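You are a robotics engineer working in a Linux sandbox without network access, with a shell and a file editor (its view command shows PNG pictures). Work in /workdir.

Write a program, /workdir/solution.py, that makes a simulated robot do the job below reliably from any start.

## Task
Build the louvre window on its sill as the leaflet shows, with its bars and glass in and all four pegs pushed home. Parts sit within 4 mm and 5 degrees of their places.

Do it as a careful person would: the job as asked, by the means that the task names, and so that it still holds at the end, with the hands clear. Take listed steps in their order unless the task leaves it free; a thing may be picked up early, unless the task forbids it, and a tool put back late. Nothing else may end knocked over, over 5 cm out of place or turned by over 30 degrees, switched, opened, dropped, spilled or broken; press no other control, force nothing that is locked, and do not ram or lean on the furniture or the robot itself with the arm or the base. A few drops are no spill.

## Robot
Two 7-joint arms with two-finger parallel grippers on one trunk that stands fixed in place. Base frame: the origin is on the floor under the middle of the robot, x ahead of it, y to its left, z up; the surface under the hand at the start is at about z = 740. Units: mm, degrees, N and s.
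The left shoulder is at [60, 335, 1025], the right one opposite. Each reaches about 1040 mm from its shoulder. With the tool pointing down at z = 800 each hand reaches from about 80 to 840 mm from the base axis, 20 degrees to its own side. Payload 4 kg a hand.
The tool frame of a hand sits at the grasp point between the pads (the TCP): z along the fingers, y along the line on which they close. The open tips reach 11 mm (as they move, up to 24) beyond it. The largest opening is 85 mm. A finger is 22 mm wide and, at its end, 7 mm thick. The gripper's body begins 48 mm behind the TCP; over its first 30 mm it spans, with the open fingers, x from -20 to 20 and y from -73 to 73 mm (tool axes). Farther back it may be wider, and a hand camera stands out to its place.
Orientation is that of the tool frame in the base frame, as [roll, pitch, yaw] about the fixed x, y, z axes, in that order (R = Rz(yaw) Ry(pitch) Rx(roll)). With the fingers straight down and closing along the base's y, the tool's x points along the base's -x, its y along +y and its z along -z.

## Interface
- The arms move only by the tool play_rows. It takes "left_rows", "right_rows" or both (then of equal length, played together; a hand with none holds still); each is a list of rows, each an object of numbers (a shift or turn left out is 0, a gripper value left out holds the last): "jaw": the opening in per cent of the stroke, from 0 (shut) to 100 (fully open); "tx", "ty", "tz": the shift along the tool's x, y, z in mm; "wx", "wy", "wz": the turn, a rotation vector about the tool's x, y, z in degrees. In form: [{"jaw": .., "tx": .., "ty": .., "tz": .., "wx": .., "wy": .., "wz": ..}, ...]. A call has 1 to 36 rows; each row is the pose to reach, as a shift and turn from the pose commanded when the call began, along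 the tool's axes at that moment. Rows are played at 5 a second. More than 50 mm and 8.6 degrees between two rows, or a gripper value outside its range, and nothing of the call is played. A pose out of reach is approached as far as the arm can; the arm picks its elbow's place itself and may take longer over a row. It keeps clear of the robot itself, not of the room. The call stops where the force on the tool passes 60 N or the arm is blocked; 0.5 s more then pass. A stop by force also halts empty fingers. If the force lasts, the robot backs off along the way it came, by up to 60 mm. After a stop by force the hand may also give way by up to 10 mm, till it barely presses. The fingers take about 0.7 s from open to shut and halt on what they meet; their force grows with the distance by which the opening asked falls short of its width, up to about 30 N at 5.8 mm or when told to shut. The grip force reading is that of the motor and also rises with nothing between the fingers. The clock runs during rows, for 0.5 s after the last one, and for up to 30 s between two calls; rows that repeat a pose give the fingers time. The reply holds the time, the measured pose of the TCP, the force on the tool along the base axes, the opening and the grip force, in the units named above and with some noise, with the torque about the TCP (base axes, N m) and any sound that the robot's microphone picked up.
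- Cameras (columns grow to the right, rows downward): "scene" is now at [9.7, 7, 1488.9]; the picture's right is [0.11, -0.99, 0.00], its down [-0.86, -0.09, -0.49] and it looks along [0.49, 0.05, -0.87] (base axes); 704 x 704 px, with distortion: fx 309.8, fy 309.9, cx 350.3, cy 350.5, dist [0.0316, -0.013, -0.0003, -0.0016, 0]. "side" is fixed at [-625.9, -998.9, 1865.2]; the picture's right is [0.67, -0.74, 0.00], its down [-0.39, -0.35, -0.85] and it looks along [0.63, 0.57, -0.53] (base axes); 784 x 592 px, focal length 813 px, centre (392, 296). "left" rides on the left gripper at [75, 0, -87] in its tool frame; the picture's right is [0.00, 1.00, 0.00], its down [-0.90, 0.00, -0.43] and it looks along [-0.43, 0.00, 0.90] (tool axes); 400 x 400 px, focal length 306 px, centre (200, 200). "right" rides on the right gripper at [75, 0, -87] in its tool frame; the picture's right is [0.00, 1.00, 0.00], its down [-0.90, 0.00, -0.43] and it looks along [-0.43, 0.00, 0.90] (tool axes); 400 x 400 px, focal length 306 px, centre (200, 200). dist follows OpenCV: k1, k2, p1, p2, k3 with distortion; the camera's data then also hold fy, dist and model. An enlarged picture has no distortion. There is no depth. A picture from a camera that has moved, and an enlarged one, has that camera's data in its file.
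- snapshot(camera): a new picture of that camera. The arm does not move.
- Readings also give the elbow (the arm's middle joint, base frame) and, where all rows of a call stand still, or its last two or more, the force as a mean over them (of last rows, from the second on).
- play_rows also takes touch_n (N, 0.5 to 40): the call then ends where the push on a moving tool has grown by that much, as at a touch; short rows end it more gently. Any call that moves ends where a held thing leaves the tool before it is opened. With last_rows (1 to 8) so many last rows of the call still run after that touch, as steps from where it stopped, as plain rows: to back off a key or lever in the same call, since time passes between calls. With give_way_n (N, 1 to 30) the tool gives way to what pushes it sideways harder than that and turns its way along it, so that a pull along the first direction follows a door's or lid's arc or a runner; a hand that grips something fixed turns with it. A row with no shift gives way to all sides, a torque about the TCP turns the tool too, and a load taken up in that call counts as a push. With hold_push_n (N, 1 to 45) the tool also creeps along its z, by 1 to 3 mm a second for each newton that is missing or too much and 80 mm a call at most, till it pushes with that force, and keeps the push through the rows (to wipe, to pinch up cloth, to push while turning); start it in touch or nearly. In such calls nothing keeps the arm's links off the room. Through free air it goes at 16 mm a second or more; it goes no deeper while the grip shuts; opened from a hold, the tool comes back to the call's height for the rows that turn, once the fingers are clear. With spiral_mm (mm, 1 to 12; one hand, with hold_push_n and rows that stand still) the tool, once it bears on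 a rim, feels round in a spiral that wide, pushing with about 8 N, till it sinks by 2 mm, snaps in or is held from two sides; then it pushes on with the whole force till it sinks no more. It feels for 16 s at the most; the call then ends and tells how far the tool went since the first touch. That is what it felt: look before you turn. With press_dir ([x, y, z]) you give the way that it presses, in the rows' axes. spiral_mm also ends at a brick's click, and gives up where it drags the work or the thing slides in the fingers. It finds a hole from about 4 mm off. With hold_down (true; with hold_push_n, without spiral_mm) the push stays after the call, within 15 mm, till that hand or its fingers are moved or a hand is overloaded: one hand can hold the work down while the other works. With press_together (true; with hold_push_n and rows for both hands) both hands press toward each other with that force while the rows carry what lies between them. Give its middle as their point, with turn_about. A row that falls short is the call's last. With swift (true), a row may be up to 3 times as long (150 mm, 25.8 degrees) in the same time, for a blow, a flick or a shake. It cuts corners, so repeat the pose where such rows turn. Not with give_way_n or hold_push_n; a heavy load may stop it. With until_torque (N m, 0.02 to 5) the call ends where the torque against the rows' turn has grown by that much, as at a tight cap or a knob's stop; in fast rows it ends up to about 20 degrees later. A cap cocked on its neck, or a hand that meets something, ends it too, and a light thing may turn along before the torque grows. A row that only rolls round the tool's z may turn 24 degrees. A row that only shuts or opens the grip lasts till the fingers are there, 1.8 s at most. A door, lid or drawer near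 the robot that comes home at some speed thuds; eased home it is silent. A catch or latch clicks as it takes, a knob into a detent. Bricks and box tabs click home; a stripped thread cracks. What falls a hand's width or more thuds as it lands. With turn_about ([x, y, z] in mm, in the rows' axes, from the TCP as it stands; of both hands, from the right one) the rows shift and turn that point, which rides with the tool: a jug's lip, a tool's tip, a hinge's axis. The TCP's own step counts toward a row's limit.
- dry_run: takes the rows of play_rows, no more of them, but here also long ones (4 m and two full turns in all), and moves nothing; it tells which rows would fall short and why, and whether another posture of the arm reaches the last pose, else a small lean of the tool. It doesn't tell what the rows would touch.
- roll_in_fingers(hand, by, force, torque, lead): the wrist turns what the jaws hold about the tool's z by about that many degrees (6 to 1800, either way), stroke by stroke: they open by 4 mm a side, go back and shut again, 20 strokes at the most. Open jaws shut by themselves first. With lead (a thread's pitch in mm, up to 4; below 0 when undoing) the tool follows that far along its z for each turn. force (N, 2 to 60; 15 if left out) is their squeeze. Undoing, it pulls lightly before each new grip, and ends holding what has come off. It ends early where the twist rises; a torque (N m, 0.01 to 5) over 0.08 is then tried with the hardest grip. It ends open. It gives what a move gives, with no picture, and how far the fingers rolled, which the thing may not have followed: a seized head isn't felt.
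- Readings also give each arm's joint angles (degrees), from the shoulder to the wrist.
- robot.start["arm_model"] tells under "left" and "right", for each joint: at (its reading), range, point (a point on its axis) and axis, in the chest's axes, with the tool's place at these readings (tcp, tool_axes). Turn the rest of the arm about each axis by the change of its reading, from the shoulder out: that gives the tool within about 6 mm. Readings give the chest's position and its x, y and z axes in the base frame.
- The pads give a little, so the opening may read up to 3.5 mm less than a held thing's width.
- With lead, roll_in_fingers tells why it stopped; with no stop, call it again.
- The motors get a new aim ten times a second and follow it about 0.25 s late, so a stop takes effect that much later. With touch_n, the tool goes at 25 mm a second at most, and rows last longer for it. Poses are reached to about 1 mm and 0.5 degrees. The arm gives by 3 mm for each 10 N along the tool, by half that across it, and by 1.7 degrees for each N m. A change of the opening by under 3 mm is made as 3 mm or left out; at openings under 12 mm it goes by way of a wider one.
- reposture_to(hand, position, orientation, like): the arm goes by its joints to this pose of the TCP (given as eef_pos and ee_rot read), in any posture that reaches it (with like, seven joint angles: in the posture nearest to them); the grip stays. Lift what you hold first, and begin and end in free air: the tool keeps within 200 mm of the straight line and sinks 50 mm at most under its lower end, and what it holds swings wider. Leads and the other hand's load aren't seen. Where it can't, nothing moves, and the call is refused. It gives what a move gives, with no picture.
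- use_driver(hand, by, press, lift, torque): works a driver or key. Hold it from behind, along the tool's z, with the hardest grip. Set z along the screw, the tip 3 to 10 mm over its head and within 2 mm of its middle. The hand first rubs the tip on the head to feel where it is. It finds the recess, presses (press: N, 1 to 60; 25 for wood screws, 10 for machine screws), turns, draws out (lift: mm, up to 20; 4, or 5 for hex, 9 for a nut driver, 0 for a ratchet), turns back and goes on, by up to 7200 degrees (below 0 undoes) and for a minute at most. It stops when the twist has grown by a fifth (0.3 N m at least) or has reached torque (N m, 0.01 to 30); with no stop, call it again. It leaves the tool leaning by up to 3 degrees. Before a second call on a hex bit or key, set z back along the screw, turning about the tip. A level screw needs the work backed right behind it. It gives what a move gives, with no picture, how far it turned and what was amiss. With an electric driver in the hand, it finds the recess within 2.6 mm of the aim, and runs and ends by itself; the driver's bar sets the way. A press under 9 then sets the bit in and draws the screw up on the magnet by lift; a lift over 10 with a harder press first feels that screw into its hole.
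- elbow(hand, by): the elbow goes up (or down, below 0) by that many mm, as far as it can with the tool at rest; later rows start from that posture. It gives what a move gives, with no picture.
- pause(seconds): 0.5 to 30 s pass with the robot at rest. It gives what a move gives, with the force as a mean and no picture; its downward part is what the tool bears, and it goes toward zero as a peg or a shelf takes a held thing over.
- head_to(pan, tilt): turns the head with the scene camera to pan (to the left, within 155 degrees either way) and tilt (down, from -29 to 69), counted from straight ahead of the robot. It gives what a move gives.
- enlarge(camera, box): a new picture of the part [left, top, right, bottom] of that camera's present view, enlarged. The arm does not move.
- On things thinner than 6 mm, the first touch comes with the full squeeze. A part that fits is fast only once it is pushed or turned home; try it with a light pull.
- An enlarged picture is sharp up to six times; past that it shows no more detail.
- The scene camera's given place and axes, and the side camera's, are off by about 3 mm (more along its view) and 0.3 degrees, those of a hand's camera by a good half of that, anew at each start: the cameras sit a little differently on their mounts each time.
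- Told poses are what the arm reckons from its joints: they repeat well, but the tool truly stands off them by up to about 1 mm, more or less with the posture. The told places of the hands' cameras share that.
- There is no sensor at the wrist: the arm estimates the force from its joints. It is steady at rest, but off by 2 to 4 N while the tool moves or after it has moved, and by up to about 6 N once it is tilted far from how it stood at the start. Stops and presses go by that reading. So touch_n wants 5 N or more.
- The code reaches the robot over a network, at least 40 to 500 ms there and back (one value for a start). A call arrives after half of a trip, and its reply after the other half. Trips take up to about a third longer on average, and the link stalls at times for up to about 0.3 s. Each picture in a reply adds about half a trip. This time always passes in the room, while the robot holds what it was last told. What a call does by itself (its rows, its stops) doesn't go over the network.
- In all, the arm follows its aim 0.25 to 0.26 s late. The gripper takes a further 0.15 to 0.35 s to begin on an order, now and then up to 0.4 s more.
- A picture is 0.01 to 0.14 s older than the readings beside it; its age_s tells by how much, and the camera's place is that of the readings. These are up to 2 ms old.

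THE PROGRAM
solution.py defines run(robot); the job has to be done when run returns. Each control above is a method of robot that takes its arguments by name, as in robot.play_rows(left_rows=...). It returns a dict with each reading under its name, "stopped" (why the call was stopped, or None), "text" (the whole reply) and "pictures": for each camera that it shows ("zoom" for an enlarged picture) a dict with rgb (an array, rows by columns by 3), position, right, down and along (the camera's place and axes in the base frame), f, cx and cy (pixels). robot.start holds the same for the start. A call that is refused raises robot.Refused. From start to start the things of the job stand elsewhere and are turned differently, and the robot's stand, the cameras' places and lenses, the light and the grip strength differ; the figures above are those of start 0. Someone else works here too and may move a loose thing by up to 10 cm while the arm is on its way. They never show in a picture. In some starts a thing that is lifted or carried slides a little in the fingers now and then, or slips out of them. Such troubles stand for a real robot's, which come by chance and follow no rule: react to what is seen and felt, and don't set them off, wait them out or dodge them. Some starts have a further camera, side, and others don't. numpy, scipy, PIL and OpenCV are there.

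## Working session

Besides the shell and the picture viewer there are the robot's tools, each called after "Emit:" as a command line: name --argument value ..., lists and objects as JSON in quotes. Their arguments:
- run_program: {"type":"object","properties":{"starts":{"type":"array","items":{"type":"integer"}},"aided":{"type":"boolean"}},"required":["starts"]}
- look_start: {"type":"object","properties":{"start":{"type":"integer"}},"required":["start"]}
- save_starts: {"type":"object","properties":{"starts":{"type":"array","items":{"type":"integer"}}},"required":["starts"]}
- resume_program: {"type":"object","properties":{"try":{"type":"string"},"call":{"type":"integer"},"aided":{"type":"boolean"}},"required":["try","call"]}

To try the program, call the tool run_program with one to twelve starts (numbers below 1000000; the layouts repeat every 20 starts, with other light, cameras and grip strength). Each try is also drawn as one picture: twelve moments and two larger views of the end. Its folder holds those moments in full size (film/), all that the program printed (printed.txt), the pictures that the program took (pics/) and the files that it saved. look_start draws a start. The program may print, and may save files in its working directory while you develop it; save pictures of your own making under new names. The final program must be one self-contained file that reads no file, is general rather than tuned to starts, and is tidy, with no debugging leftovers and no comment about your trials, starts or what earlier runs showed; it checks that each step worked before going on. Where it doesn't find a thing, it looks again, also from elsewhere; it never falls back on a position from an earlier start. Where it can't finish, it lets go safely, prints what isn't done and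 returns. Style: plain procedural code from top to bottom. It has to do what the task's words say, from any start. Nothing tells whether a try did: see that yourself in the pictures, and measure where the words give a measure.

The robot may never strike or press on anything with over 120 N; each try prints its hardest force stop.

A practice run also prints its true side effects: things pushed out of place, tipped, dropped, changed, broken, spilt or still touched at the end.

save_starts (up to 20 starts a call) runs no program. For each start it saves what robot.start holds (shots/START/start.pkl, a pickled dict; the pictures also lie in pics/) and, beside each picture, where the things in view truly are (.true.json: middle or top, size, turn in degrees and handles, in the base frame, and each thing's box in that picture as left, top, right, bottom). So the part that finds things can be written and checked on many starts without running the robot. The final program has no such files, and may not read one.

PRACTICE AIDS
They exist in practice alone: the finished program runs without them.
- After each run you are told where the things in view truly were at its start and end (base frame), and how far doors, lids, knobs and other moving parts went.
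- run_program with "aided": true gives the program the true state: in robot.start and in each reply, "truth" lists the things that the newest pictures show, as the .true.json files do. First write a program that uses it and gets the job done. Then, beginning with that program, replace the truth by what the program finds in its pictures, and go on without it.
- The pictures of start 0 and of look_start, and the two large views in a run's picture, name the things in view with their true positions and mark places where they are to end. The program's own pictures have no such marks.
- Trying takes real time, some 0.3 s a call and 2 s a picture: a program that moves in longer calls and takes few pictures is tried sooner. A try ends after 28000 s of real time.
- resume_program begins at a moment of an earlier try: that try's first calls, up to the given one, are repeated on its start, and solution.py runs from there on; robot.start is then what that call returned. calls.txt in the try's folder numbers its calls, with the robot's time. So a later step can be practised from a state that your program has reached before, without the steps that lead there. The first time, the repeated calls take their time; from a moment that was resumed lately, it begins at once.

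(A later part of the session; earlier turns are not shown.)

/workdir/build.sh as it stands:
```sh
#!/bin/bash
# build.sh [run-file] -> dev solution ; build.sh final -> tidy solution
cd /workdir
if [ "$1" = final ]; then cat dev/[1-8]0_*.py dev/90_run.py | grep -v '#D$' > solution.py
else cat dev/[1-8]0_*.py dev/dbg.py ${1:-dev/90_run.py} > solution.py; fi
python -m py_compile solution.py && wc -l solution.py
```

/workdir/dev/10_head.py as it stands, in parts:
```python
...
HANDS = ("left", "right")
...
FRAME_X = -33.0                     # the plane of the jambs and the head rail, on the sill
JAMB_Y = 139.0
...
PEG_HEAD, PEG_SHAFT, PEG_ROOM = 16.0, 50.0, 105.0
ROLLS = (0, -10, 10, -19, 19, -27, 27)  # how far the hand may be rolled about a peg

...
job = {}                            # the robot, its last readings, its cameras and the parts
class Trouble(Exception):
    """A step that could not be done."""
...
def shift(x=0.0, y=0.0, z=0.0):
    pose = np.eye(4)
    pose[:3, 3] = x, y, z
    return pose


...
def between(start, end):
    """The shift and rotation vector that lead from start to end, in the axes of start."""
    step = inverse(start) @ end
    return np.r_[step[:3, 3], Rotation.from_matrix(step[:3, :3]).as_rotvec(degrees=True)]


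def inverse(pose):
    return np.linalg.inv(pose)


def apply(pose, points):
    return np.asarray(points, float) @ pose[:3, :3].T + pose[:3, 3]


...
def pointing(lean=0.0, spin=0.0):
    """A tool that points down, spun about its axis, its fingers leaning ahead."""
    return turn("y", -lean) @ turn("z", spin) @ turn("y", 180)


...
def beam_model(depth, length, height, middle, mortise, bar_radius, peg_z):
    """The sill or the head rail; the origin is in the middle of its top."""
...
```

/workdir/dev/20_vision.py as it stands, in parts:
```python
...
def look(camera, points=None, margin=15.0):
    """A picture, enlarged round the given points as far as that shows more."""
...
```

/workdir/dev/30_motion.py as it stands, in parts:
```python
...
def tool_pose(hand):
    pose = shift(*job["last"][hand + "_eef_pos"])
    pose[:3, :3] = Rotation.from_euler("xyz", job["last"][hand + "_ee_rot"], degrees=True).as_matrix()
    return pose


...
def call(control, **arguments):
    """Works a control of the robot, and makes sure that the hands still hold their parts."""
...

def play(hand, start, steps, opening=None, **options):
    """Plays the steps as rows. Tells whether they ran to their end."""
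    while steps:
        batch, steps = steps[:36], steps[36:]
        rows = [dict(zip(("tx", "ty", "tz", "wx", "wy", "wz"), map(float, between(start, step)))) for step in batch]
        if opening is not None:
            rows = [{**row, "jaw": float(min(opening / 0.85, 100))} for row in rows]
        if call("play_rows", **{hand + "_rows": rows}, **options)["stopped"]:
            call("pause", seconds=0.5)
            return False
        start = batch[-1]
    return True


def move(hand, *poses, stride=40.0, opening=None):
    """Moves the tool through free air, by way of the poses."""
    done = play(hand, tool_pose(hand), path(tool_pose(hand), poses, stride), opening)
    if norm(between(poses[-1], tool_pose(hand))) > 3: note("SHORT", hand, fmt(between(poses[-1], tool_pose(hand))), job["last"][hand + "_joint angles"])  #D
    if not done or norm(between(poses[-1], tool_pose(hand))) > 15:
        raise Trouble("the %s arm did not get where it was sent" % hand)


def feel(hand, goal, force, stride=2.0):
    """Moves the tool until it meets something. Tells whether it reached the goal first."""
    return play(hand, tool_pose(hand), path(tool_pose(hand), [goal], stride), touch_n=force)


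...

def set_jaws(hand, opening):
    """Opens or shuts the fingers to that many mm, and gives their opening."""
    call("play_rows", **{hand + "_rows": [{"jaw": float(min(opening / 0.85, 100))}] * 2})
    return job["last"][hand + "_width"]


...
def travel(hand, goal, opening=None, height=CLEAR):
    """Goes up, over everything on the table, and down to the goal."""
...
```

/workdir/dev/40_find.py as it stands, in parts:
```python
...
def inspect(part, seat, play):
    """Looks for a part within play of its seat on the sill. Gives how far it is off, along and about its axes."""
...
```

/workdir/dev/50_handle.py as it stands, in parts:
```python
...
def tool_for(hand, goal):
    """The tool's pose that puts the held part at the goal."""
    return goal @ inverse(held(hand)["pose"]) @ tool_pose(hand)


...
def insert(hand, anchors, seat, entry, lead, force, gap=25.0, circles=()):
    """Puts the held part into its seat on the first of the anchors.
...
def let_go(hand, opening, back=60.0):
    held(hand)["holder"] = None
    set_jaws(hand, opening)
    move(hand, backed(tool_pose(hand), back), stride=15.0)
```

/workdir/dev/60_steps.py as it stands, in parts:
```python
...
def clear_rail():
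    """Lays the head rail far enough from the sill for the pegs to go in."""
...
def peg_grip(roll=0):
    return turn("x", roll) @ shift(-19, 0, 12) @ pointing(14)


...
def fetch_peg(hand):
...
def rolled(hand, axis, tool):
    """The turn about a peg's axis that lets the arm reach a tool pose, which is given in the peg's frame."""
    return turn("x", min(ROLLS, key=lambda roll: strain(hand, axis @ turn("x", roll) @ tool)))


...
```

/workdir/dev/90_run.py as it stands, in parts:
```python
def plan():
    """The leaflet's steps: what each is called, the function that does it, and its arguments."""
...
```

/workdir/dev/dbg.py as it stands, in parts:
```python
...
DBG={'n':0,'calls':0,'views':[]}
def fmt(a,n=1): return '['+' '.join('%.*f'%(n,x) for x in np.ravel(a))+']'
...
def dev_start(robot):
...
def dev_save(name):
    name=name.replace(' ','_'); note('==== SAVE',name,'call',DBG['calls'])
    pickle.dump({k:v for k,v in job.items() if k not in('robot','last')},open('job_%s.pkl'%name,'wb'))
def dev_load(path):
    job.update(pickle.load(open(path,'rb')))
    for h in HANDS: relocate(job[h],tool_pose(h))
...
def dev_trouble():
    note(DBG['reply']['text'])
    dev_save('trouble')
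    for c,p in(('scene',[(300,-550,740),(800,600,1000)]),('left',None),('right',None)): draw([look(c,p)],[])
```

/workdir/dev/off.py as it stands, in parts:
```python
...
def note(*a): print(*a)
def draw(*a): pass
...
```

```bash
cd /workdir && cat dev/50_handle.py dev/60_steps.py dev/90_run.py
```

```text
# ---------------------------------------------------------------- handling parts

def held(hand):
    return contents(job[hand])[0]


def backed(tool, by):
    """The tool's pose, drawn back upward in the plane between its fingers."""
    way = UP - tool[:3, 1] * tool[2, 1]
    return shift(*way * by / norm(way)) @ tool


def pick(hand, part, grip, opening, width, hover=60.0):
    """Takes a part from above; grip is the tool's pose in the part's frame."""
    base = part["holder"] or part
    for _ in range(4):
        travel(hand, backed(part["pose"] @ grip, hover), opening)
        views = [look(hand, corners(base), 25)]
        if not spot(views, base):
            find(base)
            continue
        draw(views, [base] + contents(base))  #D
        goal = part["pose"] @ grip
        move(hand, backed(goal, 50))
        if feel(hand, goal, 10, stride=5.0):
            note("grip", part["name"], fmt(between(goal, tool_pose(hand))), job["last"][hand + "_joint angles"])  #D
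            if abs(set_jaws(hand, 0) - width) < 3:
                part["holder"] = job[hand]
                job[hand].update(width=width, source=goal)
                return
            note("WIDTH", job["last"][hand + "_width"])  #D
            set_jaws(hand, opening)
        move(hand, backed(tool_pose(hand), hover))
    raise Trouble("cannot get hold of the " + part["name"])


def tool_for(hand, goal):
    """The tool's pose that puts the held part at the goal."""
    return goal @ inverse(held(hand)["pose"]) @ tool_pose(hand)


def sight(hand, anchors, margin, span):
    """Measures the held part against the parts that it is to meet. Tells whether both were seen."""
    part = held(hand)
    before, points = part["pose"], corners(part)
    views = [look(hand, points[points[:, 2] < points[:, 2].min() + 130], margin), look("scene", points, 70)]
    for view in views:
        align(view, anchors[0], (3, 3, 3, 0, 0, 0))
    fit(views, [(anchor, np.zeros(6)) for anchor in anchors], 1.5, {view["camera"]: LENS for view in views})
    seen = min(support(views, anchors[0]), measure(views, job[hand], span, IN_FINGERS)) > 0.55
    note("sight", [v["id"] for v in views], fmt(between(tool_pose(hand), job[hand]["pose"])), "held", fmt([support([v], job[hand]) for v in views], 2), "anchors", fmt([support([v], a) for a in anchors for v in views], 2), seen, [fmt(apply(v["pose"] @ inverse(v["told"] @ job[v["camera"]]["mount"]), points.mean(0)) - points.mean(0), 1) for v in views]); draw(views, [job[hand]] + anchors)  #D
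    job[hand]["pose"] = tool_pose(hand)
    if not seen:
        part["pose"] = before
    return seen


def line_up(hand, goal, lead):
    """Brings the held part to the goal, and its leading point exactly so."""
    part = held(hand)
    move(hand, tool_for(hand, goal), stride=10.0)
    for _ in range(2):
        miss = apply(goal, lead) - apply(part["pose"], lead)
        if norm(miss) > 0.6:
            move(hand, shift(*miss) @ tool_pose(hand))
    note("lined", fmt(apply(part["pose"], lead) - apply(goal, lead), 2), fmt(between(goal, part["pose"])[3:], 2), job["last"][hand + "_joint angles"])  #D


def slide_in(hand, seat, way, force, circles):
    """Pushes the held part along the way to its seat; where it sticks, with circles of these radii. Tells whether it got there."""
    part = held(hand)

    def left():
        note("in", fmt(between(seat, part["pose"]), 2), fmt(job["last"][hand + "_force"]))  #D
        return (seat[:3, 3] - part["pose"][:3, 3]) @ way
    feel(hand, shift(*way * (left() + 4)) @ tool_pose(hand), force)
    for radius in circles:
        if left() < 6:
            break
        wiggle(hand, way, radius)
    return left() < 6


def insert(hand, anchors, seat, entry, lead, force, gap=25.0, circles=()):
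    """Puts the held part into its seat on the first of the anchors.

    entry leads from the seat to where the part just meets the mouth, in the part's frame.
    lead is the point that goes in first. Before each go it is measured, gap mm from the mouth.
    """
    entry = np.array(entry, float)
    out = entry / norm(entry)
    for attempt in range(5):
        goal = anchors[0]["pose"] @ seat
        move(hand, tool_for(hand, goal @ shift(*entry + gap * out)), stride=15.0)
        if not sight(hand, anchors, gap + 20, np.array([10, 2, 20, 1, 5, 1]) * (1.5 if attempt else 1)):
            continue
        line_up(hand, goal @ shift(*entry + 5 * out), lead)
        way = -goal[:3, :3] @ out
        if slide_in(hand, goal, way, force, circles):
            return
        depth = (held(hand)["pose"][:3, 3] - apply(goal, entry)) @ way
        move(hand, shift(*-way * (depth + 8)) @ tool_pose(hand), stride=3.0)
    raise Trouble("the %s does not go in" % held(hand)["name"])


def let_go(hand, opening, back=60.0):
    held(hand)["holder"] = None
    set_jaws(hand, opening)
    move(hand, backed(tool_pose(hand), back), stride=15.0)

# ---------------------------------------------------------------- the steps

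def set_bar(bar, hole):
    hand, sill = "right", job["sill"]
    pick(hand, bar, shift(z=BAR_LENGTH - 12) @ pointing(22), 30, 10)
    move(hand, raised(tool_pose(hand), 65), stride=15.0)
    seat = shift(BAR_X, hole * BAR_PITCH, -BAR_DEPTH)
    heading = np.degrees(np.arctan2(*(apply(sill["pose"], seat[:3, 3]) - SHOULDER[hand])[1::-1]))
    seat = seat @ turn("z", (heading - yaw_of(sill["pose"])) / 2 - 10)
    move(hand, tool_for(hand, sill["pose"] @ raised(seat, BAR_DEPTH + 30)))
    insert(hand, [sill], seat, (0, 0, BAR_DEPTH), (0, 0, 0), 9, gap=30.0)
    let_go(hand, 30)
    return inspect(bar, seat, (1, 1, 12, 2.5, 2.5, 0))[2] < 4


def set_jamb(jamb, side):
    hand, sill = "left", job["sill"]
    pick(hand, jamb, shift(z=JAMB_HEIGHT + 7) @ pointing(15), 55, 28)
    move(hand, raised(tool_pose(hand), 60), stride=15.0)
    x, y, z = apply(inverse(sill["pose"]), jamb["pose"][:3, 3])
    way = [(min(x, -125), y), (-125, side * JAMB_Y), (FRAME_X, side * JAMB_Y)]
    move(hand, *[tool_for(hand, sill["pose"] @ shift(x, y, TENON + 25)) for x, y in way], stride=25.0)
    seat = shift(FRAME_X, side * JAMB_Y)
    insert(hand, [sill], seat, (0, 0, TENON), (0, 0, -TENON), 12)
    let_go(hand, 55)
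    return inspect(jamb, seat, (1, 1, 12, 1, 1, 1))[2] < 2


def pick_rail():
    pick("left", job["rail"], shift(z=-6) @ pointing(0, 90), 85, 58, hover=150)


def clear_rail():
    """Lays the head rail far enough from the sill for the pegs to go in."""
    hand, rail, sill = "left", job["rail"], job["sill"]
    for _ in range(3):
        find(rail)
        if apply(inverse(sill["pose"]), corners(rail))[:, 0].max() < -62 - PEG_ROOM:
            return
        pick_rail()
        aside = apply(inverse(sill["pose"]), rail["pose"][:3, 3])[1]
        place = tool_for(hand, sill["pose"] @ shift(-62 - PEG_ROOM - 33, aside, -8))
        move(hand, raised(tool_pose(hand), 12), raised(place, 12), stride=15.0)
        feel(hand, raised(place, -4), 8)
        let_go(hand, 85)
    raise Trouble("the head rail lies in the way of the pegs")


def peg_grip(roll=0):
    return turn("x", roll) @ shift(-19, 0, 12) @ pointing(14)


def gap_to_rack(points):
    pose, half = solids_of(job["rack"])[0]
    return (np.abs(apply(inverse(pose), points)) - half)[:, :2].max(1).min()


def next_peg(hand):
    """An end peg of the block, and how far the arm needs its grip rolled away from the other pegs."""
    pegs = contents(job["block"])

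    def cost(choice):
        peg, roll = choice
        fingers = apply(peg["pose"] @ peg_grip(roll), [(x, y, z) for x in (-11, 11) for y in (-21, 21) for z in (-5, 24)])
        drawn = peg["pose"] @ shift(-PEG_SHAFT - 6) @ peg_grip(roll)
        return strain(hand, drawn) + 20 * max(-gap_to_rack(fingers), 0)
    return min([(pegs[0 if roll >= 0 else -1], roll) for roll in ROLLS], key=cost)


def room_for_pegs(pegs):
    """The least shift of the peg block that lets the fingers draw each peg out past the bar rack."""
    sweep = [(x, y, 0) for x in range(-88, 1, 4) for y in (-21, 0, 21)]
    points = np.vstack([corners(job["block"])] + [apply(peg["pose"], sweep) for peg in pegs])
    steps = sorted(((x, y, 0) for x in range(-44, 45, 2) for y in range(-44, 1, 2)), key=np.linalg.norm)
    return next((step for step in steps if gap_to_rack(points + step) > 1), (0, 0, 0))


def fetch_peg(hand):
    block = job["block"]
    peg, roll = next_peg(hand)
    pick(hand, peg, peg_grip(roll), 22, 15, hover=100)
    aside = shift(*room_for_pegs([peg] + contents(block)))
    note("aside", fmt(aside[:3, 3]), "roll", roll)  #D
    relocate(block, aside @ block["pose"])
    move(hand, aside @ tool_pose(hand), tool_for(hand, aside @ peg["pose"] @ shift(-PEG_SHAFT - 6)), stride=6.0)
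    peg["pose"] = peg["pose"] @ turn("x", roll)
    job[hand]["source"] = tool_pose(hand)
    return peg


def rolled(hand, axis, tool):
    """The turn about a peg's axis that lets the arm reach a tool pose, which is given in the peg's frame."""
    return turn("x", min(ROLLS, key=lambda roll: strain(hand, axis @ turn("x", roll) @ tool)))


def push_peg(hand, seat):
    """Pushes a peg home with the tips of the shut fingers."""
    tool = shift(-PEG_HEAD - 18) @ pointing(30) @ shift(11, 0, -24)
    ready = seat @ rolled(hand, seat, tool) @ tool
    if norm(tool_pose(hand)[:3, 3] - ready[:3, 3]) > 100:
        travel(hand, backed(ready, 35), opening=0)
    move(hand, backed(ready, 35), opening=0)
    move(hand, ready, stride=10.0)
    feel(hand, shift(*25 * seat[:3, 0]) @ ready, 6, stride=1.0)
    note("pushed", fmt(apply(inverse(seat) @ tool_pose(hand), (-11, 0, 24))), job["last"][hand + "_joint angles"])  #D
    move(hand, ready, backed(ready, 40), stride=15.0)


def set_peg(beam, side):
    hand, sill = "right", job["sill"]
    peg = fetch_peg(hand)
    seat = shift(-62, side * JAMB_Y, -15) if beam is sill else shift(-29, side * JAMB_Y, -16)
    start = seat @ rolled(hand, beam["pose"] @ seat @ shift(-PEG_SHAFT - 20), peg_grip()) @ shift(-12)
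    travel(hand, tool_for(hand, beam["pose"] @ start @ shift(12 - PEG_SHAFT - 20)))
    insert(hand, [beam], start, (12 - PEG_SHAFT, 0, 0), (PEG_SHAFT, 0, 0), 7, gap=20.0)
    let_go(hand, 24, 35)
    for _ in range(3):
        push_peg(hand, beam["pose"] @ seat)
        if inspect(peg, inverse(sill["pose"]) @ beam["pose"] @ seat, (15, 1, 1, 0, 0, 0))[0] > -3:
            return True
    return False


def set_blade(blade, index):
    hand, sill = "left", job["sill"]
    pick(hand, blade, shift(z=64) @ pointing(0, 90), 24, 5, hover=170)
    move(hand, raised(tool_pose(hand), 90), stride=15.0)
    seat = shift(FRAME_X) @ clip_frame(index)
    travel(hand, tool_for(hand, sill["pose"] @ seat @ shift(z=125)), height=1110)
    insert(hand, [sill, *job["jambs"]], seat, (0, 0, CLIP_DEPTH + 8), (0, 0, 0), 8, gap=20.0)
    let_go(hand, 16, 70)
    return abs(inspect(blade, seat, (4, 3, 0, 0, 2, 1))[0]) < 3


def set_rail():
    hand, sill, rail = "left", job["sill"], job["rail"]
    pick_rail()
    move(hand, raised(tool_pose(hand), 30), stride=15.0)
    seat = shift(FRAME_X, 0, JAMB_HEIGHT + 32)
    travel(hand, tool_for(hand, sill["pose"] @ raised(seat, TENON + 25)), height=1100)
    insert(hand, [sill, *job["jambs"]], seat, (0, 0, TENON), (0, 0, -32), 8, circles=(3, 4, 2, 5))
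    let_go(hand, 85)
    return inspect(rail, seat, (5, 3, 16, 1, 1, 1))[2] < 2


def plan():
    """The leaflet's steps: what each is called, the function that does it, and its arguments."""
    steps = [("bar %d" % (i + 1), set_bar, bar, 2 - i) for i, bar in enumerate(job["bars"])]
    steps += [("left jamb", set_jamb, job["jambs"][0], 1), ("right jamb", set_jamb, job["jambs"][1], -1)]
    steps += [("left sill peg", set_peg, job["sill"], 1), ("right sill peg", set_peg, job["sill"], -1)]
    steps += [("glass blade %d" % (i + 1), set_blade, blade, i) for i, blade in enumerate(job["blades"])]
    steps += [("head rail", set_rail)]
    return steps + [("left head peg", set_peg, job["rail"], 1), ("right head peg", set_peg, job["rail"], -1)]


def run(robot):
    job.clear()
    job.update(robot=robot, last=dict(robot.start), parts=[])
    dev_start(robot)  #D
    set_up_cameras()
    try:
        survey()
        for name, step, *arguments in plan():
            dev_save(name)  #D
            if name == "left sill peg":
                clear_rail()
            if not step(*arguments):
                raise Trouble("the %s is not home" % name)
        print("The window is built.")
    except Trouble as trouble:
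        note("TROUBLE", trouble)  #D
        print("Not done:", trouble)
        dev_trouble()  #D
```

```bash
cd /workdir && cat dev/dbg.py dev/t10.py dev/off.py dev/lay.py dev/ik.py
```

```text
# ================================================================ development only
import pickle, time
DBG={'n':0,'calls':0,'views':[]}
def fmt(a,n=1): return '['+' '.join('%.*f'%(n,x) for x in np.ravel(a))+']'
def pp(P): return fmt(P[:3,3])+fmt(Rotation.from_matrix(P[:3,:3]).as_euler('xyz',degrees=True),2)
def note(*a):
    with open('log.txt','a') as f: print('%d'%DBG['calls'],*a,file=f)
def dev_start(robot):
    DBG.update(n=0,calls=0,views=[])
    class R:
        Refused=robot.Refused; start=robot.start
        def __getattr__(s,k):
            def f(**kw):
                r=getattr(robot,k)(**kw); DBG['calls']+=1
                if k!='enlarge' and not(k=='pause' and DBG.get('reply',{}).get('stopped')): DBG['reply']=r
                if k=='enlarge': DBG['rgb']=r['pictures']['zoom']['rgb']
                if r.get('truth'): DBG['truth']=r['truth']
                if k in('play_rows','reposture_to'):
                    hs=[h for h in HANDS if h+'_rows' in kw] or HANDS
                    snd=[l for l in r['text'].splitlines() if 'sound' in l.lower() or 'heard' in l.lower()]
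                    if r['stopped'] or snd or max(norm(np.array(r[h+'_force'])) for h in hs)>7 or DBG.get('loud'):
                        note('   >',k,*[(h[0],fmt(r[h+'_eef_pos']),fmt(r[h+'_force']),r[h+'_width']) for h in hs],(r['stopped'] or '').replace('the force on the tool changed by as much as was asked','TOUCH').split('; the commanded pose')[0][:250],*snd)
                return r
            return f
    job['robot']=R()
_look=look
def look(camera, points=None, margin=15.0):
    v=_look(camera,points,margin); v['id']=DBG['calls']; v['rgb']=DBG['rgb']
    d={k:v[k] for k in('camera','told','f','centre','arms','pose','id')}; d['rgb']=cv2.imencode('.jpg',v['rgb'][...,::-1],[1,97])[1]
    d['parts']=[(p['name'],p['pose']) for p in job['parts']]; d['tool']={h:tool_pose(h) for h in HANDS}
    with open('views.pkl','ab') as f: pickle.dump(d,f)
    return v
def overlay(view,parts,size=600):
    k=size/view['rgb'].shape[0]; im=cv2.resize(np.ascontiguousarray(view['rgb'][...,::-1]),None,fx=k,fy=k,interpolation=cv2.INTER_CUBIC)
    for part in parts:
        P,way,off=match_edges(view,part,1.0)
        for u,o in zip(project(view,apply(part['pose'],P))*k-.5,off):
            cv2.circle(im,(int(u[0]*16),int(u[1]*16)),16,(0,255,0) if abs(o)<0.8 else (255,0,255),-1,cv2.LINE_AA,4)
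    cv2.putText(im,str(view['id']),(5,20),0,.7,(0,255,255),2)
    return im
def draw(views,parts):
    for v in views: cv2.imwrite('ov%04d.jpg'%v['id'],overlay(v,parts))
def dev_save(name):
    name=name.replace(' ','_'); note('==== SAVE',name,'call',DBG['calls'])
    pickle.dump({k:v for k,v in job.items() if k not in('robot','last')},open('job_%s.pkl'%name,'wb'))
def dev_load(path):
    job.update(pickle.load(open(path,'rb')))
    for h in HANDS: relocate(job[h],tool_pose(h))
def leans():
    sill=job['sill']; v=[look('scene',np.vstack([corners(p) for p in [sill]+contents(sill)]),15)]
    fit(v,[(sill,ON_TABLE)],2); out=[]
    for k,b in zip((2,1,0,-1,-2),job['bars']):
        b['pose']=sill['pose']@shift(BAR_X,k*BAR_PITCH,-BAR_DEPTH)
        search(v,b,(.5,.5,0,2.5,2.5,0)); fit(v,[(b,(.5,.5,.1,2,2,0))],1.5); out.append(fmt(apply(inverse(sill['pose'])@b['pose'],(0,0,254))[:2]-(BAR_X,k*BAR_PITCH))+'%.2f'%support(v,b))
    note('leans',*out,'sill',pp(sill['pose'])); draw(v,[sill]+contents(sill))
def dev_trouble():
    note(DBG['reply']['text'])
    dev_save('trouble')
    for c,p in(('scene',[(300,-550,740),(800,600,1000)]),('left',None),('right',None)): draw([look(c,p)],[])
def run(robot):
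    job.clear(); job.update(robot=robot,last=dict(robot.start),parts=[]); dev_start(robot)
    dev_load('/workdir/runs/014_start22/job_left_sill_peg.pkl'); sill=job['sill']
    sill['model']=beam_model(124, 370, 40, FRAME_X, (18.8, 28.8), 5.25, -15)
    clear_rail(); hand='right'
    stop=sill['pose']@shift(62+16,139,-8)@pointing(0,90)
    travel('left',stop,opening=0); note('left',job['last']['left_joint angles'])
    feel('left',sill['pose']@shift(62+7,139,-8)@pointing(0,90),5,1.); note(fmt(between(sill['pose'],tool_pose('left'))))
    peg=fetch_peg(hand)
    seat = shift(-62, JAMB_Y, -15)
    start = seat @ rolled(hand, sill["pose"] @ seat @ shift(-PEG_SHAFT - 20), peg_grip()) @ shift(-12)
    travel(hand, tool_for(hand, sill["pose"] @ start @ shift(12 - PEG_SHAFT - 20)))
    note('#####')
    goal=sill['pose']@start; home=sill['pose']@seat
    sight(hand,[sill],40,np.array([10,2,20,1,5,1]))
    line_up(hand,goal@shift(-43),(50,0,0)); t0=tool_pose(hand); note('f0',fmt(job['last']['right_force']),fmt(job['last']['left_force']))
    for k in range(1,19):
        play(hand,tool_pose(hand),[shift(*goal[:3,0]*(8+2*k))@t0]*3)
        note('step',fmt(between(home,peg['pose']),2),fmt(job['last']['right_force']),fmt(job['last']['left_force']),fmt(between(sill['pose'],tool_pose('left'))[:3]))
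        if k in(4,8,12,18): draw([look('right',corners(peg),25)],[sill])
        if job['last']['right_force'][0]<-35: break
    note(DBG['reply']['text'])
import glob, time, pickle, sys
src=''.join(open(f).read() for f in sorted(glob.glob('/workdir/dev/[1-8]0_*.py')))
exec(compile(src,'lib','exec'))
np.set_printoptions(precision=2,suppress=True,linewidth=170)
def fmt(a,n=1): return '['+' '.join('%.*f'%(n,x) for x in np.ravel(a))+']'
def pp(P): return fmt(P[:3,3])+fmt(Rotation.from_matrix(P[:3,:3]).as_euler('xyz',degrees=True),2)
def unpack(d):
    v=dict(d); rgb=cv2.imdecode(d['rgb'],1); v['rgb']=rgb; v.update(develop(rgb)); return v
def survey(path):
    rec=pickle.load(open(path,'rb')); job.clear(); job.update(rec['job'],parts=[]); V={}
    for d in rec['views']: V.setdefault(d['tag'],[]).append(unpack(d))
    T={}
    for t in rec['truth']: T.setdefault(t['name'],[]).append(t)
    return V,T
def overlay(view,parts,size=600):
    k=size/view['rgb'].shape[0]; im=cv2.resize(view['rgb'][...,::-1],None,fx=k,fy=k,interpolation=cv2.INTER_CUBIC)
    for part in parts:
        P,way,off=match_edges(view,part,1.0)
        for u,o in zip(project(view,apply(part['pose'],P))*k-.5,off):
            cv2.circle(im,(int(u[0]*16),int(u[1]*16)),18,(0,255,0) if abs(o)<0.7 else (255,0,255),-1,cv2.LINE_AA,4)
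    return im
def sheet(ims,cols,path='/tmp/a.png'):
    ims=list(ims); ims+=[ims[0]*0]*(-len(ims)%cols)
    cv2.imwrite(path,np.vstack([np.hstack(ims[i:i+cols]) for i in range(0,len(ims),cols)]))

SILL=beam_model(124,370,40,-33,(18.8,28.8),5.25,-15); RAIL=beam_model(58,350,32,0,(19.6,29.6),6.4,-16)
def calib(V,T):
    s=T['window sill'][0]; r=T['head rail'][0]
    sill=new_part('sill',SILL,shift(*s['centre'][:2],780)@turn('z',s['yaw']+90)); rail=new_part('rail',RAIL,shift(*r['centre'][:2],772)@turn('z',r['yaw']+90))
    vs=V['sill']+V['rail']+V['cal']; fl=(10,10,0,0,0,5)
    for reach in(6,2):
        m=fit(vs,[(sill,fl),(rail,fl)],reach,{'scene':(4,4,6,.4,.4,.4),'left':(2,2,2,.25,.25,.25),'right':(2,2,2,.25,.25,.25)})
        for c in m: job[c]['mount']=m[c]
    for l in V.values():
        for v in l: v['pose']=v['told']@job[v['camera']]['mount']
    return sill,rail
def onplane(view,px,z):
    d=view['pose'][:3,:3]@np.r_[(np.array(px)-view['centre'])/view['f'],1]; e=view['pose'][:3,3]; return e+d*(z-e[2])/d[2]
def fit_params(views,part,make,p0,slack,pslack,reach=3):
    """joint fit of pose and model params (numeric derivative of the matched points by nearest counterpart)"""
    from scipy.spatial import cKDTree
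    p=np.array(p0,float); prior=part['pose']
    for reach in np.geomspace(reach,1,7):
        part['model']=make(p); rows=[];offs=[]
        for v in views:
            P,way,off=match_edges(v,part,reach); ok=np.isfinite(off); P,way,off=P[ok],way[ok],off[ok]
            if not len(P): continue
            loc=way@part['pose'][:3,:3]; row=[np.c_[loc,np.radians(np.cross(P,loc))]]
            for i in range(len(p)):
                q=p.copy(); q[i]+=0.02; e=outline(v,{**part,'model':make(q)},True)[:,:3]
                d=e[cKDTree(e).query(P)[1]]-P; d[norm(d)>0.2]=0; row.append(((d*loc).sum(1)/0.02)[:,None])
            rows.append(np.hstack(row)); offs.append(off)
        A=np.vstack(rows); b=np.concatenate(offs); sl=np.r_[slack,pslack]+1e-4; drift=np.r_[between(prior,part['pose']),p-p0]; st=np.zeros(len(sl))
        for sp in reach*np.array([1,.5,.3,.25]):
            W=A.T/(1+((b-A@st)/sp)**2)**2; st=np.linalg.solve(W@A+np.diag(sl**-2.),W@b-drift/sl**2)
        part['pose']=part['pose']@from_twist(st[:6]); p+=st[6:]
    part['model']=make(p); return p

def load_views(run):
    out={}
    with open('/workdir/runs/%s/views.pkl'%run,'rb') as f:
        while True:
            try: d=pickle.load(f)
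            except EOFError: return out
            out[d['id']]=d
def unpack2(d):
    v=dict(d); rgb=np.ascontiguousarray(cv2.imdecode(d['rgb'],1)[...,::-1]); v['rgb']=rgb; v.update(develop(rgb)); return v
def note(*a): print(*a)
def draw(*a): pass
def restore(run,name,d=None):
    job.clear(); job.update(pickle.load(open('/workdir/runs/%s/job_%s.pkl'%(run,name),'rb')))
    if d:
        for p,(n,P) in zip(job['parts'],d['parts']): p['pose']=P
import json,glob
def layout(n):
    T={}
    for f in glob.glob('/workdir/shots/%d/pics/*.true.json'%n)+glob.glob('/workdir/shots/%d/*.true.json'%n):
        d=json.load(open(f)); d=d if isinstance(d,list) else d.get('things',d.get('truth'))
        for t in d: T.setdefault(t['name'],{})[tuple(t['centre'])]=t
    return {k:list(v.values()) for k,v in T.items()}
import numpy as np, pickle, json, glob
from scipy.spatial.transform import Rotation as Rot
from scipy.optimize import least_squares
AM=pickle.load(open('/workdir/shots/0/start.pkl','rb'))['arm_model']
def rot(axis,deg): return Rot.from_rotvec(np.array(axis,float)/np.linalg.norm(axis)*np.radians(deg)).as_matrix()
DOWN=np.diag([-1.,1,-1])
def tool(yaw=0,tilt=0,spin=0): return rot([0,0,1],yaw)@rot([0,1,0],-tilt)@rot([0,0,1],spin)@DOWN
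def fk(h,q):
    m=AM[h];R=np.eye(3);t=np.zeros(3);P=[];A=[]
    for a,p,q0,qi in zip(m['axis'],m['point'],m['at'],q):
        p=np.array(p);P.append(R@p+t);A.append(R@a);Q=rot(a,qi-q0);t=t+R@(p-Q@p);R=R@Q
    return R@m['tcp']+t+[0,0,1024.8],R@np.array(m['tool_axes']).T,np.array(P)+[0,0,1024.8],np.array(A)
def ik(h,p,R,psi,q0):
    s=np.array([60,335 if h=='left' else -335,1025.]);w=np.array(p)-R[:,2]*309.5;d=np.linalg.norm(w-s)
    if d>732: return None,d
    a=(w-s)/d;up=np.array([0,0,1.])-a*a[2];up/=np.linalg.norm(up);out=np.cross(up,a)*(1 if h=='left' else -1)
    x=(421**2-314**2+d*d)/2/d;e=s+a*x+np.sqrt(421**2-x*x)*(np.cos(np.radians(psi))*up+np.sin(np.radians(psi))*out)
    def res(q):
        t,Q,P,_=fk(h,q);return np.r_[t-p,Rot.from_matrix(Q.T@R).as_rotvec()*300,(P[3]-e)*.1]
    return least_squares(res,q0,method='lm').x,d
def show(name,h,p,R,q7=140):
    s=''
    for psi in(0,25,50,75):
        best=None
        for q5 in(20,90,-40):
            q,d=ik(h,np.array(p,float),R,psi,[-20,30,-40,90,q5,70,q7])
            if q is None: break
            if q[1]>0 and q[5]>0 and abs(q[4])<180: best=q;break
        if best is not None: s+=' |'+' '.join('%4d'%v for v in best[[1,3,4,5,6]])
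        else: s+=' | -'
    print('%-26s d=%d'%(name,d),s)
if __name__=='__main__':
    print('psi 0,25,50,75: j2 j4 j5 j6 j7')
    for y in(0,-20):
        show('bar near %d'%y,'right',[372,-200,990],tool(y,22));show('bar far %d'%y,'right',[669,-200,1040],tool(y,22))
    for y in(0,15,30):
        show('hole left %d'%y,'right',[590,155,1030],tool(y,22));show('hole right %d'%y,'right',[515,-40,990],tool(y,22))
    for x in(360,610):
        for y in(-28,0,30): show('peg %d %d'%(x,y),'right',[x,-400,776],tool(y,30))
    for x in(400,520):
        show('sillpeg L %d'%x,'right',[x,200,778],tool(10,30));show('sillpeg R','right',[x,-100,778],tool(10,30))
        show('headpeg L %d'%x,'right',[x,200,1020],tool(10,30));show('headpeg R','right',[x,-100,1020],tool(10,30))
    for x in(384,654):
        for y in(-6,11): show('jamb %d %d'%(x,y),'left',[x,320,1000],tool(y,22))
    show('jamb L','left',[500,200,1000],tool(-18,22));show('jamb R','left',[576,-100,1045],tool(10,22));show('jamb R','left',[520,-90,1045],tool(-18,22))
    for y in(-21,22):
        show('glass %d'%y,'left',[530,520,825],tool(y));show('glass flip %d'%y,'left',[640,500,825],tool(y+180),-20);show('glass hi','left',[600,500,1150],tool(y+180),-20)
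    for sp,q7 in((90,50),(-90,-110)):
        show('blade lo %d'%sp,'left',[460,60,850],tool(0,30,sp),q7);show('blade hi %d'%sp,'left',[440,60,1050],tool(0,30,sp),q7)
        show('rail pick %d'%sp,'left',[340,60,766],tool(0,0,sp),q7);show('rail put %d'%sp,'left',[570,40,1060],tool(0,0,sp),q7)
```

```bash
cd /workdir && cut -c1-220 runs/018_start22/log.txt | tail -50
```

```text
36 step [-39.65 0.70 0.09 -0.11 0.78 0.09] [-10.5 -0.4 1.2] [4.1 -0.6 -2.0] [76.3 138.4 -6.1]
37    > play_rows ('r', '[424.0 169.5 776.9]', '[-12.2 -0.6 -0.1]', 14.4) 
37 step [-36.57 0.44 -0.59 -0.10 0.38 0.09] [-12.2 -0.6 -0.1] [5.6 -1.0 -2.1] [77.0 138.5 -5.8]
38    > play_rows ('r', '[426.6 169.6 777.0]', '[-13.1 -0.9 -0.5]', 14.4) 
38 step [-34.00 0.34 -0.52 -0.10 0.48 0.19] [-13.1 -0.9 -0.5] [6.7 -0.7 -2.1] [77.4 138.2 -5.5]
39    > play_rows ('r', '[428.1 169.9 777.1]', '[-15.0 0.0 -1.3]', 14.4) 
39 step [-32.47 0.38 -0.41 -0.49 0.48 0.08] [-15.0 0.0 -1.3] [9.3 0.6 -3.2] [78.8 138.5 -5.4]
41    > play_rows ('r', '[429.7 170.1 777.7]', '[-16.9 0.0 -1.1]', 14.4) 
41 step [-30.91 0.52 0.12 0.09 0.68 -0.06] [-16.9 0.0 -1.1] [11.7 0.4 -4.1] [80.1 138.2 -4.9]
42    > play_rows ('r', '[431.9 170.4 777.2]', '[-17.8 0.1 -2.1]', 14.4) 
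42 step [-28.56 0.63 -0.19 -0.30 0.08 0.23] [-17.8 0.1 -2.1] [13.1 0.4 -4.5] [81.2 138.0 -4.9]
43    > play_rows ('r', '[434.1 170.3 777.6]', '[-20.4 0.5 -1.5]', 14.4) 
43 step [-26.44 0.40 0.12 -0.20 0.38 0.36] [-20.4 0.5 -1.5] [14.5 0.3 -4.5] [81.9 137.7 -4.8]
44    > play_rows ('r', '[436.6 170.9 778.0]', '[-21.2 1.9 -1.9]', 14.4) 
44 step [-23.88 0.73 0.55 -0.01 0.28 0.11] [-21.2 1.9 -1.9] [15.2 0.2 -4.8] [82.2 137.6 -4.7]
46    > play_rows ('r', '[439.1 171.2 777.7]', '[-21.8 2.9 -1.0]', 14.4) 
46 step [-21.32 0.72 0.31 -0.20 0.08 -0.04] [-21.8 2.9 -1.0] [15.4 0.1 -4.9] [82.3 137.6 -4.7]
47    > play_rows ('r', '[441.4 171.2 778.1]', '[-21.8 4.1 -1.1]', 14.7) 
47 step [-19.11 0.48 0.58 -0.30 0.48 -0.06] [-21.8 4.1 -1.1] [15.7 0.0 -5.0] [82.6 137.5 -4.7]
48    > play_rows ('r', '[443.0 171.6 777.9]', '[-22.6 3.6 -1.1]', 14.7) 
48 step [-17.46 0.83 0.41 0.09 0.38 -0.06] [-22.6 3.6 -1.1] [15.8 0.0 -5.0] [82.6 137.5 -4.7]
49    > play_rows ('r', '[444.0 171.2 778.3]', '[-22.8 5.8 -1.7]', 14.7) 
49 step [-16.50 0.32 0.82 -0.30 0.38 0.14] [-22.8 5.8 -1.7] [16.0 -0.2 -5.1] [82.8 137.5 -4.7]
50    > play_rows ('r', '[447.4 171.6 777.9]', '[-23.9 5.5 -0.2]', 14.7) 
50 step [-13.06 0.41 0.45 -0.30 0.28 0.14] [-23.9 5.5 -0.2] [17.1 -0.3 -5.1] [83.2 137.1 -4.6]
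51    > play_rows ('r', '[449.1 171.8 777.8]', '[-23.8 5.5 0.2]', 14.7) 
51 step [-11.32 0.54 0.38 0.38 0.18 -0.08] [-23.8 5.5 0.2] [17.1 -0.3 -5.2] [83.2 137.1 -4.6]
52 time_s: 332.6
left_eef_pos: [623.6, 184.8, 775.4]
left_ee_rot: [-178.9, -0.5, -84.9]
left_force: [17.1, -0.3, -5.2]
left_mean force: [17.19, -0.36, -5.17]
left_wrist_torque: [-0.32, 0.26, -0.12]
left_width: 0.0
left_grip_force: 22.7
left_joint angles: [9.0, 52.8, -10.0, 76.8, 10.3, 50.2, 63.3]
left_elbow: [390.9, 283.0, 1280.1]
right_eef_pos: [449.1, 171.8, 777.8]
right_ee_rot: [179.6, 14.9, -174.9]
right_force: [-23.8, 5.5, 0.2]
right_mean force: [-23.81, 5.33, 0.28]
right_wrist_torque: [0.06, 0.09, 0.29]
right_width: 14.7
right_grip_force: 42.7
right_joint angles: [34.8, 64.2, -49.7, 74.3, 66.7, 62.9, 87.8]
right_elbow: [374.0, -121.2, 1212.0]
right joints allow a turn about the tool's z of: [340.0, -90.0]
chest position: [-0.0, 0.1, 1024.9]
chest axes: [[1.0, 0.0, 0.0001], [0.0, 1.0, -0.0001], [-0.0001, 0.0001, 1.0]]
head pan, tilt: [5.8, 52.0]
```

```bash
cd /workdir && python - <<'EOF'
import re
p='dev/30_motion.py'; s=open(p).read()
s=s.replace('''def play(hand, start, steps, opening=None, **options):
    """Plays the steps as rows. Tells whether they ran to their end."""
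    while steps:
        batch, steps = steps[:36], steps[36:]
        rows = [dict(zip(("tx", "ty", "tz", "wx", "wy", "wz"), map(float, between(start, step)))) for step in batch]
''','''def as_row(start, end):
    return dict(zip(("tx", "ty", "tz", "wx", "wy", "wz"), map(float, between(start, end))))


def play(hand, start, steps, opening=None, **options):
    """Plays the steps as rows. Tells whether they ran to their end."""
    while steps:
        batch, steps = steps[:36], steps[36:]
        rows = [as_row(start, step) for step in batch]
''')
s=s.replace('''def set_jaws(hand, opening):''','''def press(way, distance):
    """Presses the right hand along the way until it stands firm, distance mm at most.

    The left hand bears the push. Both arms give, so the left one is driven back to its place
    after each step, and in the end both are eased off together.
    """
    origins = {hand: tool_pose(hand) for hand in HANDS}
    aims = np.zeros(2)

    def gone():
        return np.array([(tool_pose(hand) - origins[hand])[:3, 3] @ way for hand in HANDS])

    def drive(steps, shares):
        rows = {hand + "_rows": [as_row(origins[hand], shift(*way * step * share) @ origins[hand]) for share in shares]
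                for hand, step in zip(HANDS, steps)}
        if call("play_rows", **rows)["stopped"]:
            raise Trouble("the hands were stopped while they pressed")
        aims[:] += steps

    for _ in range(50):
        force = -np.dot(job["last"]["right_force"], way)
        note("press", fmt(gone()), fmt(aims), fmt(job["last"]["right_force"]), fmt(job["last"]["left_force"]), job["last"]["right_width"])  #D
        if force > PRESS or gone()[1] - gone()[0] > distance:
            break
        drive([-gone()[0], min((PRESS + 8 - force) / 12, 3)], (0.5, 1, 1))
    drive(gone() - aims, np.r_[1:9, 8] / 8)
    note("eased", fmt(gone()), fmt(aims), fmt(job["last"]["right_force"]), fmt(job["last"]["left_force"]))  #D


def set_jaws(hand, opening):''')
open(p,'w').write(s)

p='dev/10_head.py'; s=open(p).read()
s=s.replace('''ROLLS = (0,''','''PRESS = 44.0                        # the push that a peg gets at the most, in N
ROLLS = (0,''')
open(p,'w').write(s)

p='dev/60_steps.py'; s=open(p).read()
a=s.index('def push_peg'); b=s.index('def set_blade')
s=s[:a]+'''def press_peg(peg, seat, depth):
    """Presses a peg home with the right hand, while the left one backs the beam, which is depth mm thick."""
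    tool = shift(depth + 13, 0, -3) @ pointing(0, 90) @ shift(z=-24)
    ready = seat @ rolled("left", seat, tool) @ tool
    way = seat[:3, 0]
    travel("left", ready, opening=0)
    feel("left", shift(*-10 * way) @ ready, 5, stride=1.0)
    note("backed", fmt(apply(inverse(seat) @ tool_pose("left"), (0, 0, 24)) - (depth, 0, 0)), fmt(between(ready, tool_pose("left"))), job["last"]["left_joint angles"], job["last"]["left_elbow"])  #D
    press(way, 3 - between(seat, peg["pose"])[0])
    note("pressed", fmt(between(seat, peg["pose"])))  #D
    if DBG.get("side"): draw([look("scene", apply(seat, (0, 0, 100)), 250)], [])  #D
    move("left", ready, stride=5.0)


def set_peg(beam, side):
    hand, sill = "right", job["sill"]
    peg = fetch_peg(hand)
    depth, z = (124, -15) if beam is sill else (58, -16)
    seat = shift(-depth / 2, side * JAMB_Y, z)
    start = seat @ rolled(hand, beam["pose"] @ seat @ shift(-PEG_SHAFT - 20), peg_grip()) @ shift(12 - PEG_SHAFT)
    travel(hand, tool_for(hand, beam["pose"] @ start @ shift(-32)))
    insert(hand, [beam], start, (-12, 0, 0), (PEG_SHAFT, 0, 0), 7, gap=20.0)
    press_peg(peg, beam["pose"] @ seat, depth)
    let_go(hand, 24, 35)
    return inspect(peg, inverse(sill["pose"]) @ beam["pose"] @ seat, (15, 1, 1, 0, 0, 0))[0] > -2


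'''+s[b:]
open(p,'w').write(s)
EOF
cat > dev/t11.py <<'EOF'
def run(robot):
    job.clear(); job.update(robot=robot,last=dict(robot.start),parts=[]); dev_start(robot); DBG['side']=1
    dev_load('/workdir/runs/014_start22/job_left_sill_peg.pkl'); sill=job['sill']
    sill['model']=beam_model(124, 370, 40, FRAME_X, (18.8, 28.8), 5.25, -15)
    try:
        for name, step, *arguments in plan()[7:]:
            dev_save(name)
            if name == "left sill peg":
                clear_rail()
            if not step(*arguments):
                raise Trouble("the %s is not home" % name)
        print("The window is built.")
    except Trouble as trouble:
        note("TROUBLE", trouble); print("Not done:", trouble); dev_trouble()
EOF
./build.sh dev/t11.py
```

```text
1123 solution.py
```

Emit:
resume_program --try "014_start22" --call 162

```text
start 22: the program crashed; ended at 252 s after 0 calls; force stops 0; side effects: none; picture: runs/019_start22/film.png
truly, at the start (base frame, mm): window sill middle [553.0, 41.0, 760.0], turned -85.0 degrees; left jamb middle [520.0, 292.0, 885.0], turned -79.0 degrees; right jamb middle [636.0, 327.0, 885.0], turned -79.0 degrees; burglar bar middle [484.0, -208.0, 875.0], turned -92.0 degrees; burglar bar middle [527.0, -204.0, 875.0], turned -92.0 degrees; burglar bar middle [568.0, -211.0, 875.0], turned -92.0 degrees; burglar bar middle [610.0, -207.0, 875.0], turned -92.0 degrees; burglar bar middle [651.0, -214.0, 875.0], turned -92.0 degrees; glass blade middle [625.0, 514.0, 788.0], turned 13.0 degrees; glass blade middle [633.0, 479.0, 788.0], turned 13.0 degrees; glass blade middle [641.0, 443.0, 788.0], turned 13.0 degrees; head rail middle [384.0, 75.0, 756.0], turned -99.0 degrees; frame peg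 middle [501.0, -340.0, 763.0], turned -66.0 degrees; frame peg middle [515.0, -369.0, 763.0], turned -66.0 degrees; frame peg middle [528.0, -398.0, 763.0], turned -66.0 degrees; frame peg middle [541.0, -427.0, 763.0], turned -66.0 degrees
truly, at the end (base frame, mm): window sill middle [553.0, 41.0, 760.0], turned -85.0 degrees; left jamb middle [508.0, 169.0, 885.0], turned -86.0 degrees; right jamb middle [531.0, -95.0, 885.0], turned -84.0 degrees; burglar bar middle [532.0, 127.0, 877.0], turned -75.0 degrees; burglar bar middle [533.0, 80.0, 877.0], turned -76.0 degrees; burglar bar middle [537.0, 38.0, 877.0], turned -79.0 degrees; burglar bar middle [546.0, -5.0, 877.0], turned -80.0 degrees; burglar bar middle [547.0, -48.0, 877.0], turned -82.0 degrees; glass blade middle [625.0, 514.0, 788.0], turned 13.0 degrees; glass blade middle [633.0, 479.0, 788.0], turned 13.0 degrees; glass blade middle [641.0, 443.0, 788.0], turned 13.0 degrees; head rail middle [384.0, 75.0, 756.0], turned -99.0 degrees; frame peg middle [501.0, -340.0, 763.0], turned -66.0 degrees; frame peg middle [515.0, -369.0, 763.0], turned -66.0 degrees; frame peg middle [528.0, -398.0, 763.0], turned -66.0 degrees; frame peg middle [541.0, -427.0, 763.0], turned -66.0 degrees
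Traceback (most recent call last):
  File "solution.py", line 1115, in run
    for name, step, *arguments in plan()[7:]:
                                  ^^^^
NameError: name 'plan' is not defined. Did you mean: 'play'?
```

```bash
cd /workdir && python - <<'EOF'
s=open('dev/90_run.py').read()
a=s.index('def plan'); b=s.index('def run')
open('dev/60_steps.py','a').write('\n\n'+s[a:b].rstrip()+'\n')
open('dev/90_run.py','w').write('\n\n'+s[b:])
EOF
./build.sh dev/t11.py
```

```text
1133 solution.py
```

Emit:
resume_program --try "014_start22" --call 162

```text
start 22: the program ran to its end; ended at 354 s after 68 calls; force stops 0; side effects: vent jamb left is still touched; vent peg3 is still touched; picture: runs/020_start22/film.png
truly, at the start (base frame, mm): window sill middle [553.0, 41.0, 760.0], turned -85.0 degrees; left jamb middle [520.0, 292.0, 885.0], turned -79.0 degrees; right jamb middle [636.0, 327.0, 885.0], turned -79.0 degrees; burglar bar middle [484.0, -208.0, 875.0], turned -92.0 degrees; burglar bar middle [527.0, -204.0, 875.0], turned -92.0 degrees; burglar bar middle [568.0, -211.0, 875.0], turned -92.0 degrees; burglar bar middle [610.0, -207.0, 875.0], turned -92.0 degrees; burglar bar middle [651.0, -214.0, 875.0], turned -92.0 degrees; glass blade middle [625.0, 514.0, 788.0], turned 13.0 degrees; glass blade middle [633.0, 479.0, 788.0], turned 13.0 degrees; glass blade middle [641.0, 443.0, 788.0], turned 13.0 degrees; head rail middle [384.0, 75.0, 756.0], turned -99.0 degrees; frame peg middle [501.0, -340.0, 763.0], turned -66.0 degrees; frame peg middle [515.0, -369.0, 763.0], turned -66.0 degrees; frame peg middle [528.0, -398.0, 763.0], turned -66.0 degrees; frame peg middle [541.0, -427.0, 763.0], turned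 -66.0 degrees
truly, at the end (base frame, mm): window sill middle [553.0, 43.0, 760.0], turned -85.0 degrees; left jamb middle [513.0, 173.0, 886.0], turned -85.0 degrees; right jamb middle [530.0, -92.0, 885.0], turned -85.0 degrees; burglar bar middle [533.0, 130.0, 877.0], turned -75.0 degrees; burglar bar middle [534.0, 83.0, 877.0], turned -76.0 degrees; burglar bar middle [538.0, 40.0, 877.0], turned -78.0 degrees; burglar bar middle [544.0, -2.0, 877.0], turned -79.0 degrees; burglar bar middle [547.0, -45.0, 877.0], turned -83.0 degrees; glass blade middle [625.0, 514.0, 788.0], turned 13.0 degrees; glass blade middle [633.0, 479.0, 788.0], turned 13.0 degrees; glass blade middle [641.0, 443.0, 788.0], turned 13.0 degrees; head rail middle [350.0, 72.0, 756.0], turned -85.0 degrees; frame peg middle [502.0, -340.0, 763.0], turned -66.0 degrees; frame peg middle [515.0, -369.0, 763.0], turned -66.0 degrees; frame peg middle [528.0, -398.0, 763.0], turned -67.0 degrees; frame peg middle [470.0, 177.0, 764.0], turned -86.0 degrees
Not done: the hands were stopped while they pressed
```

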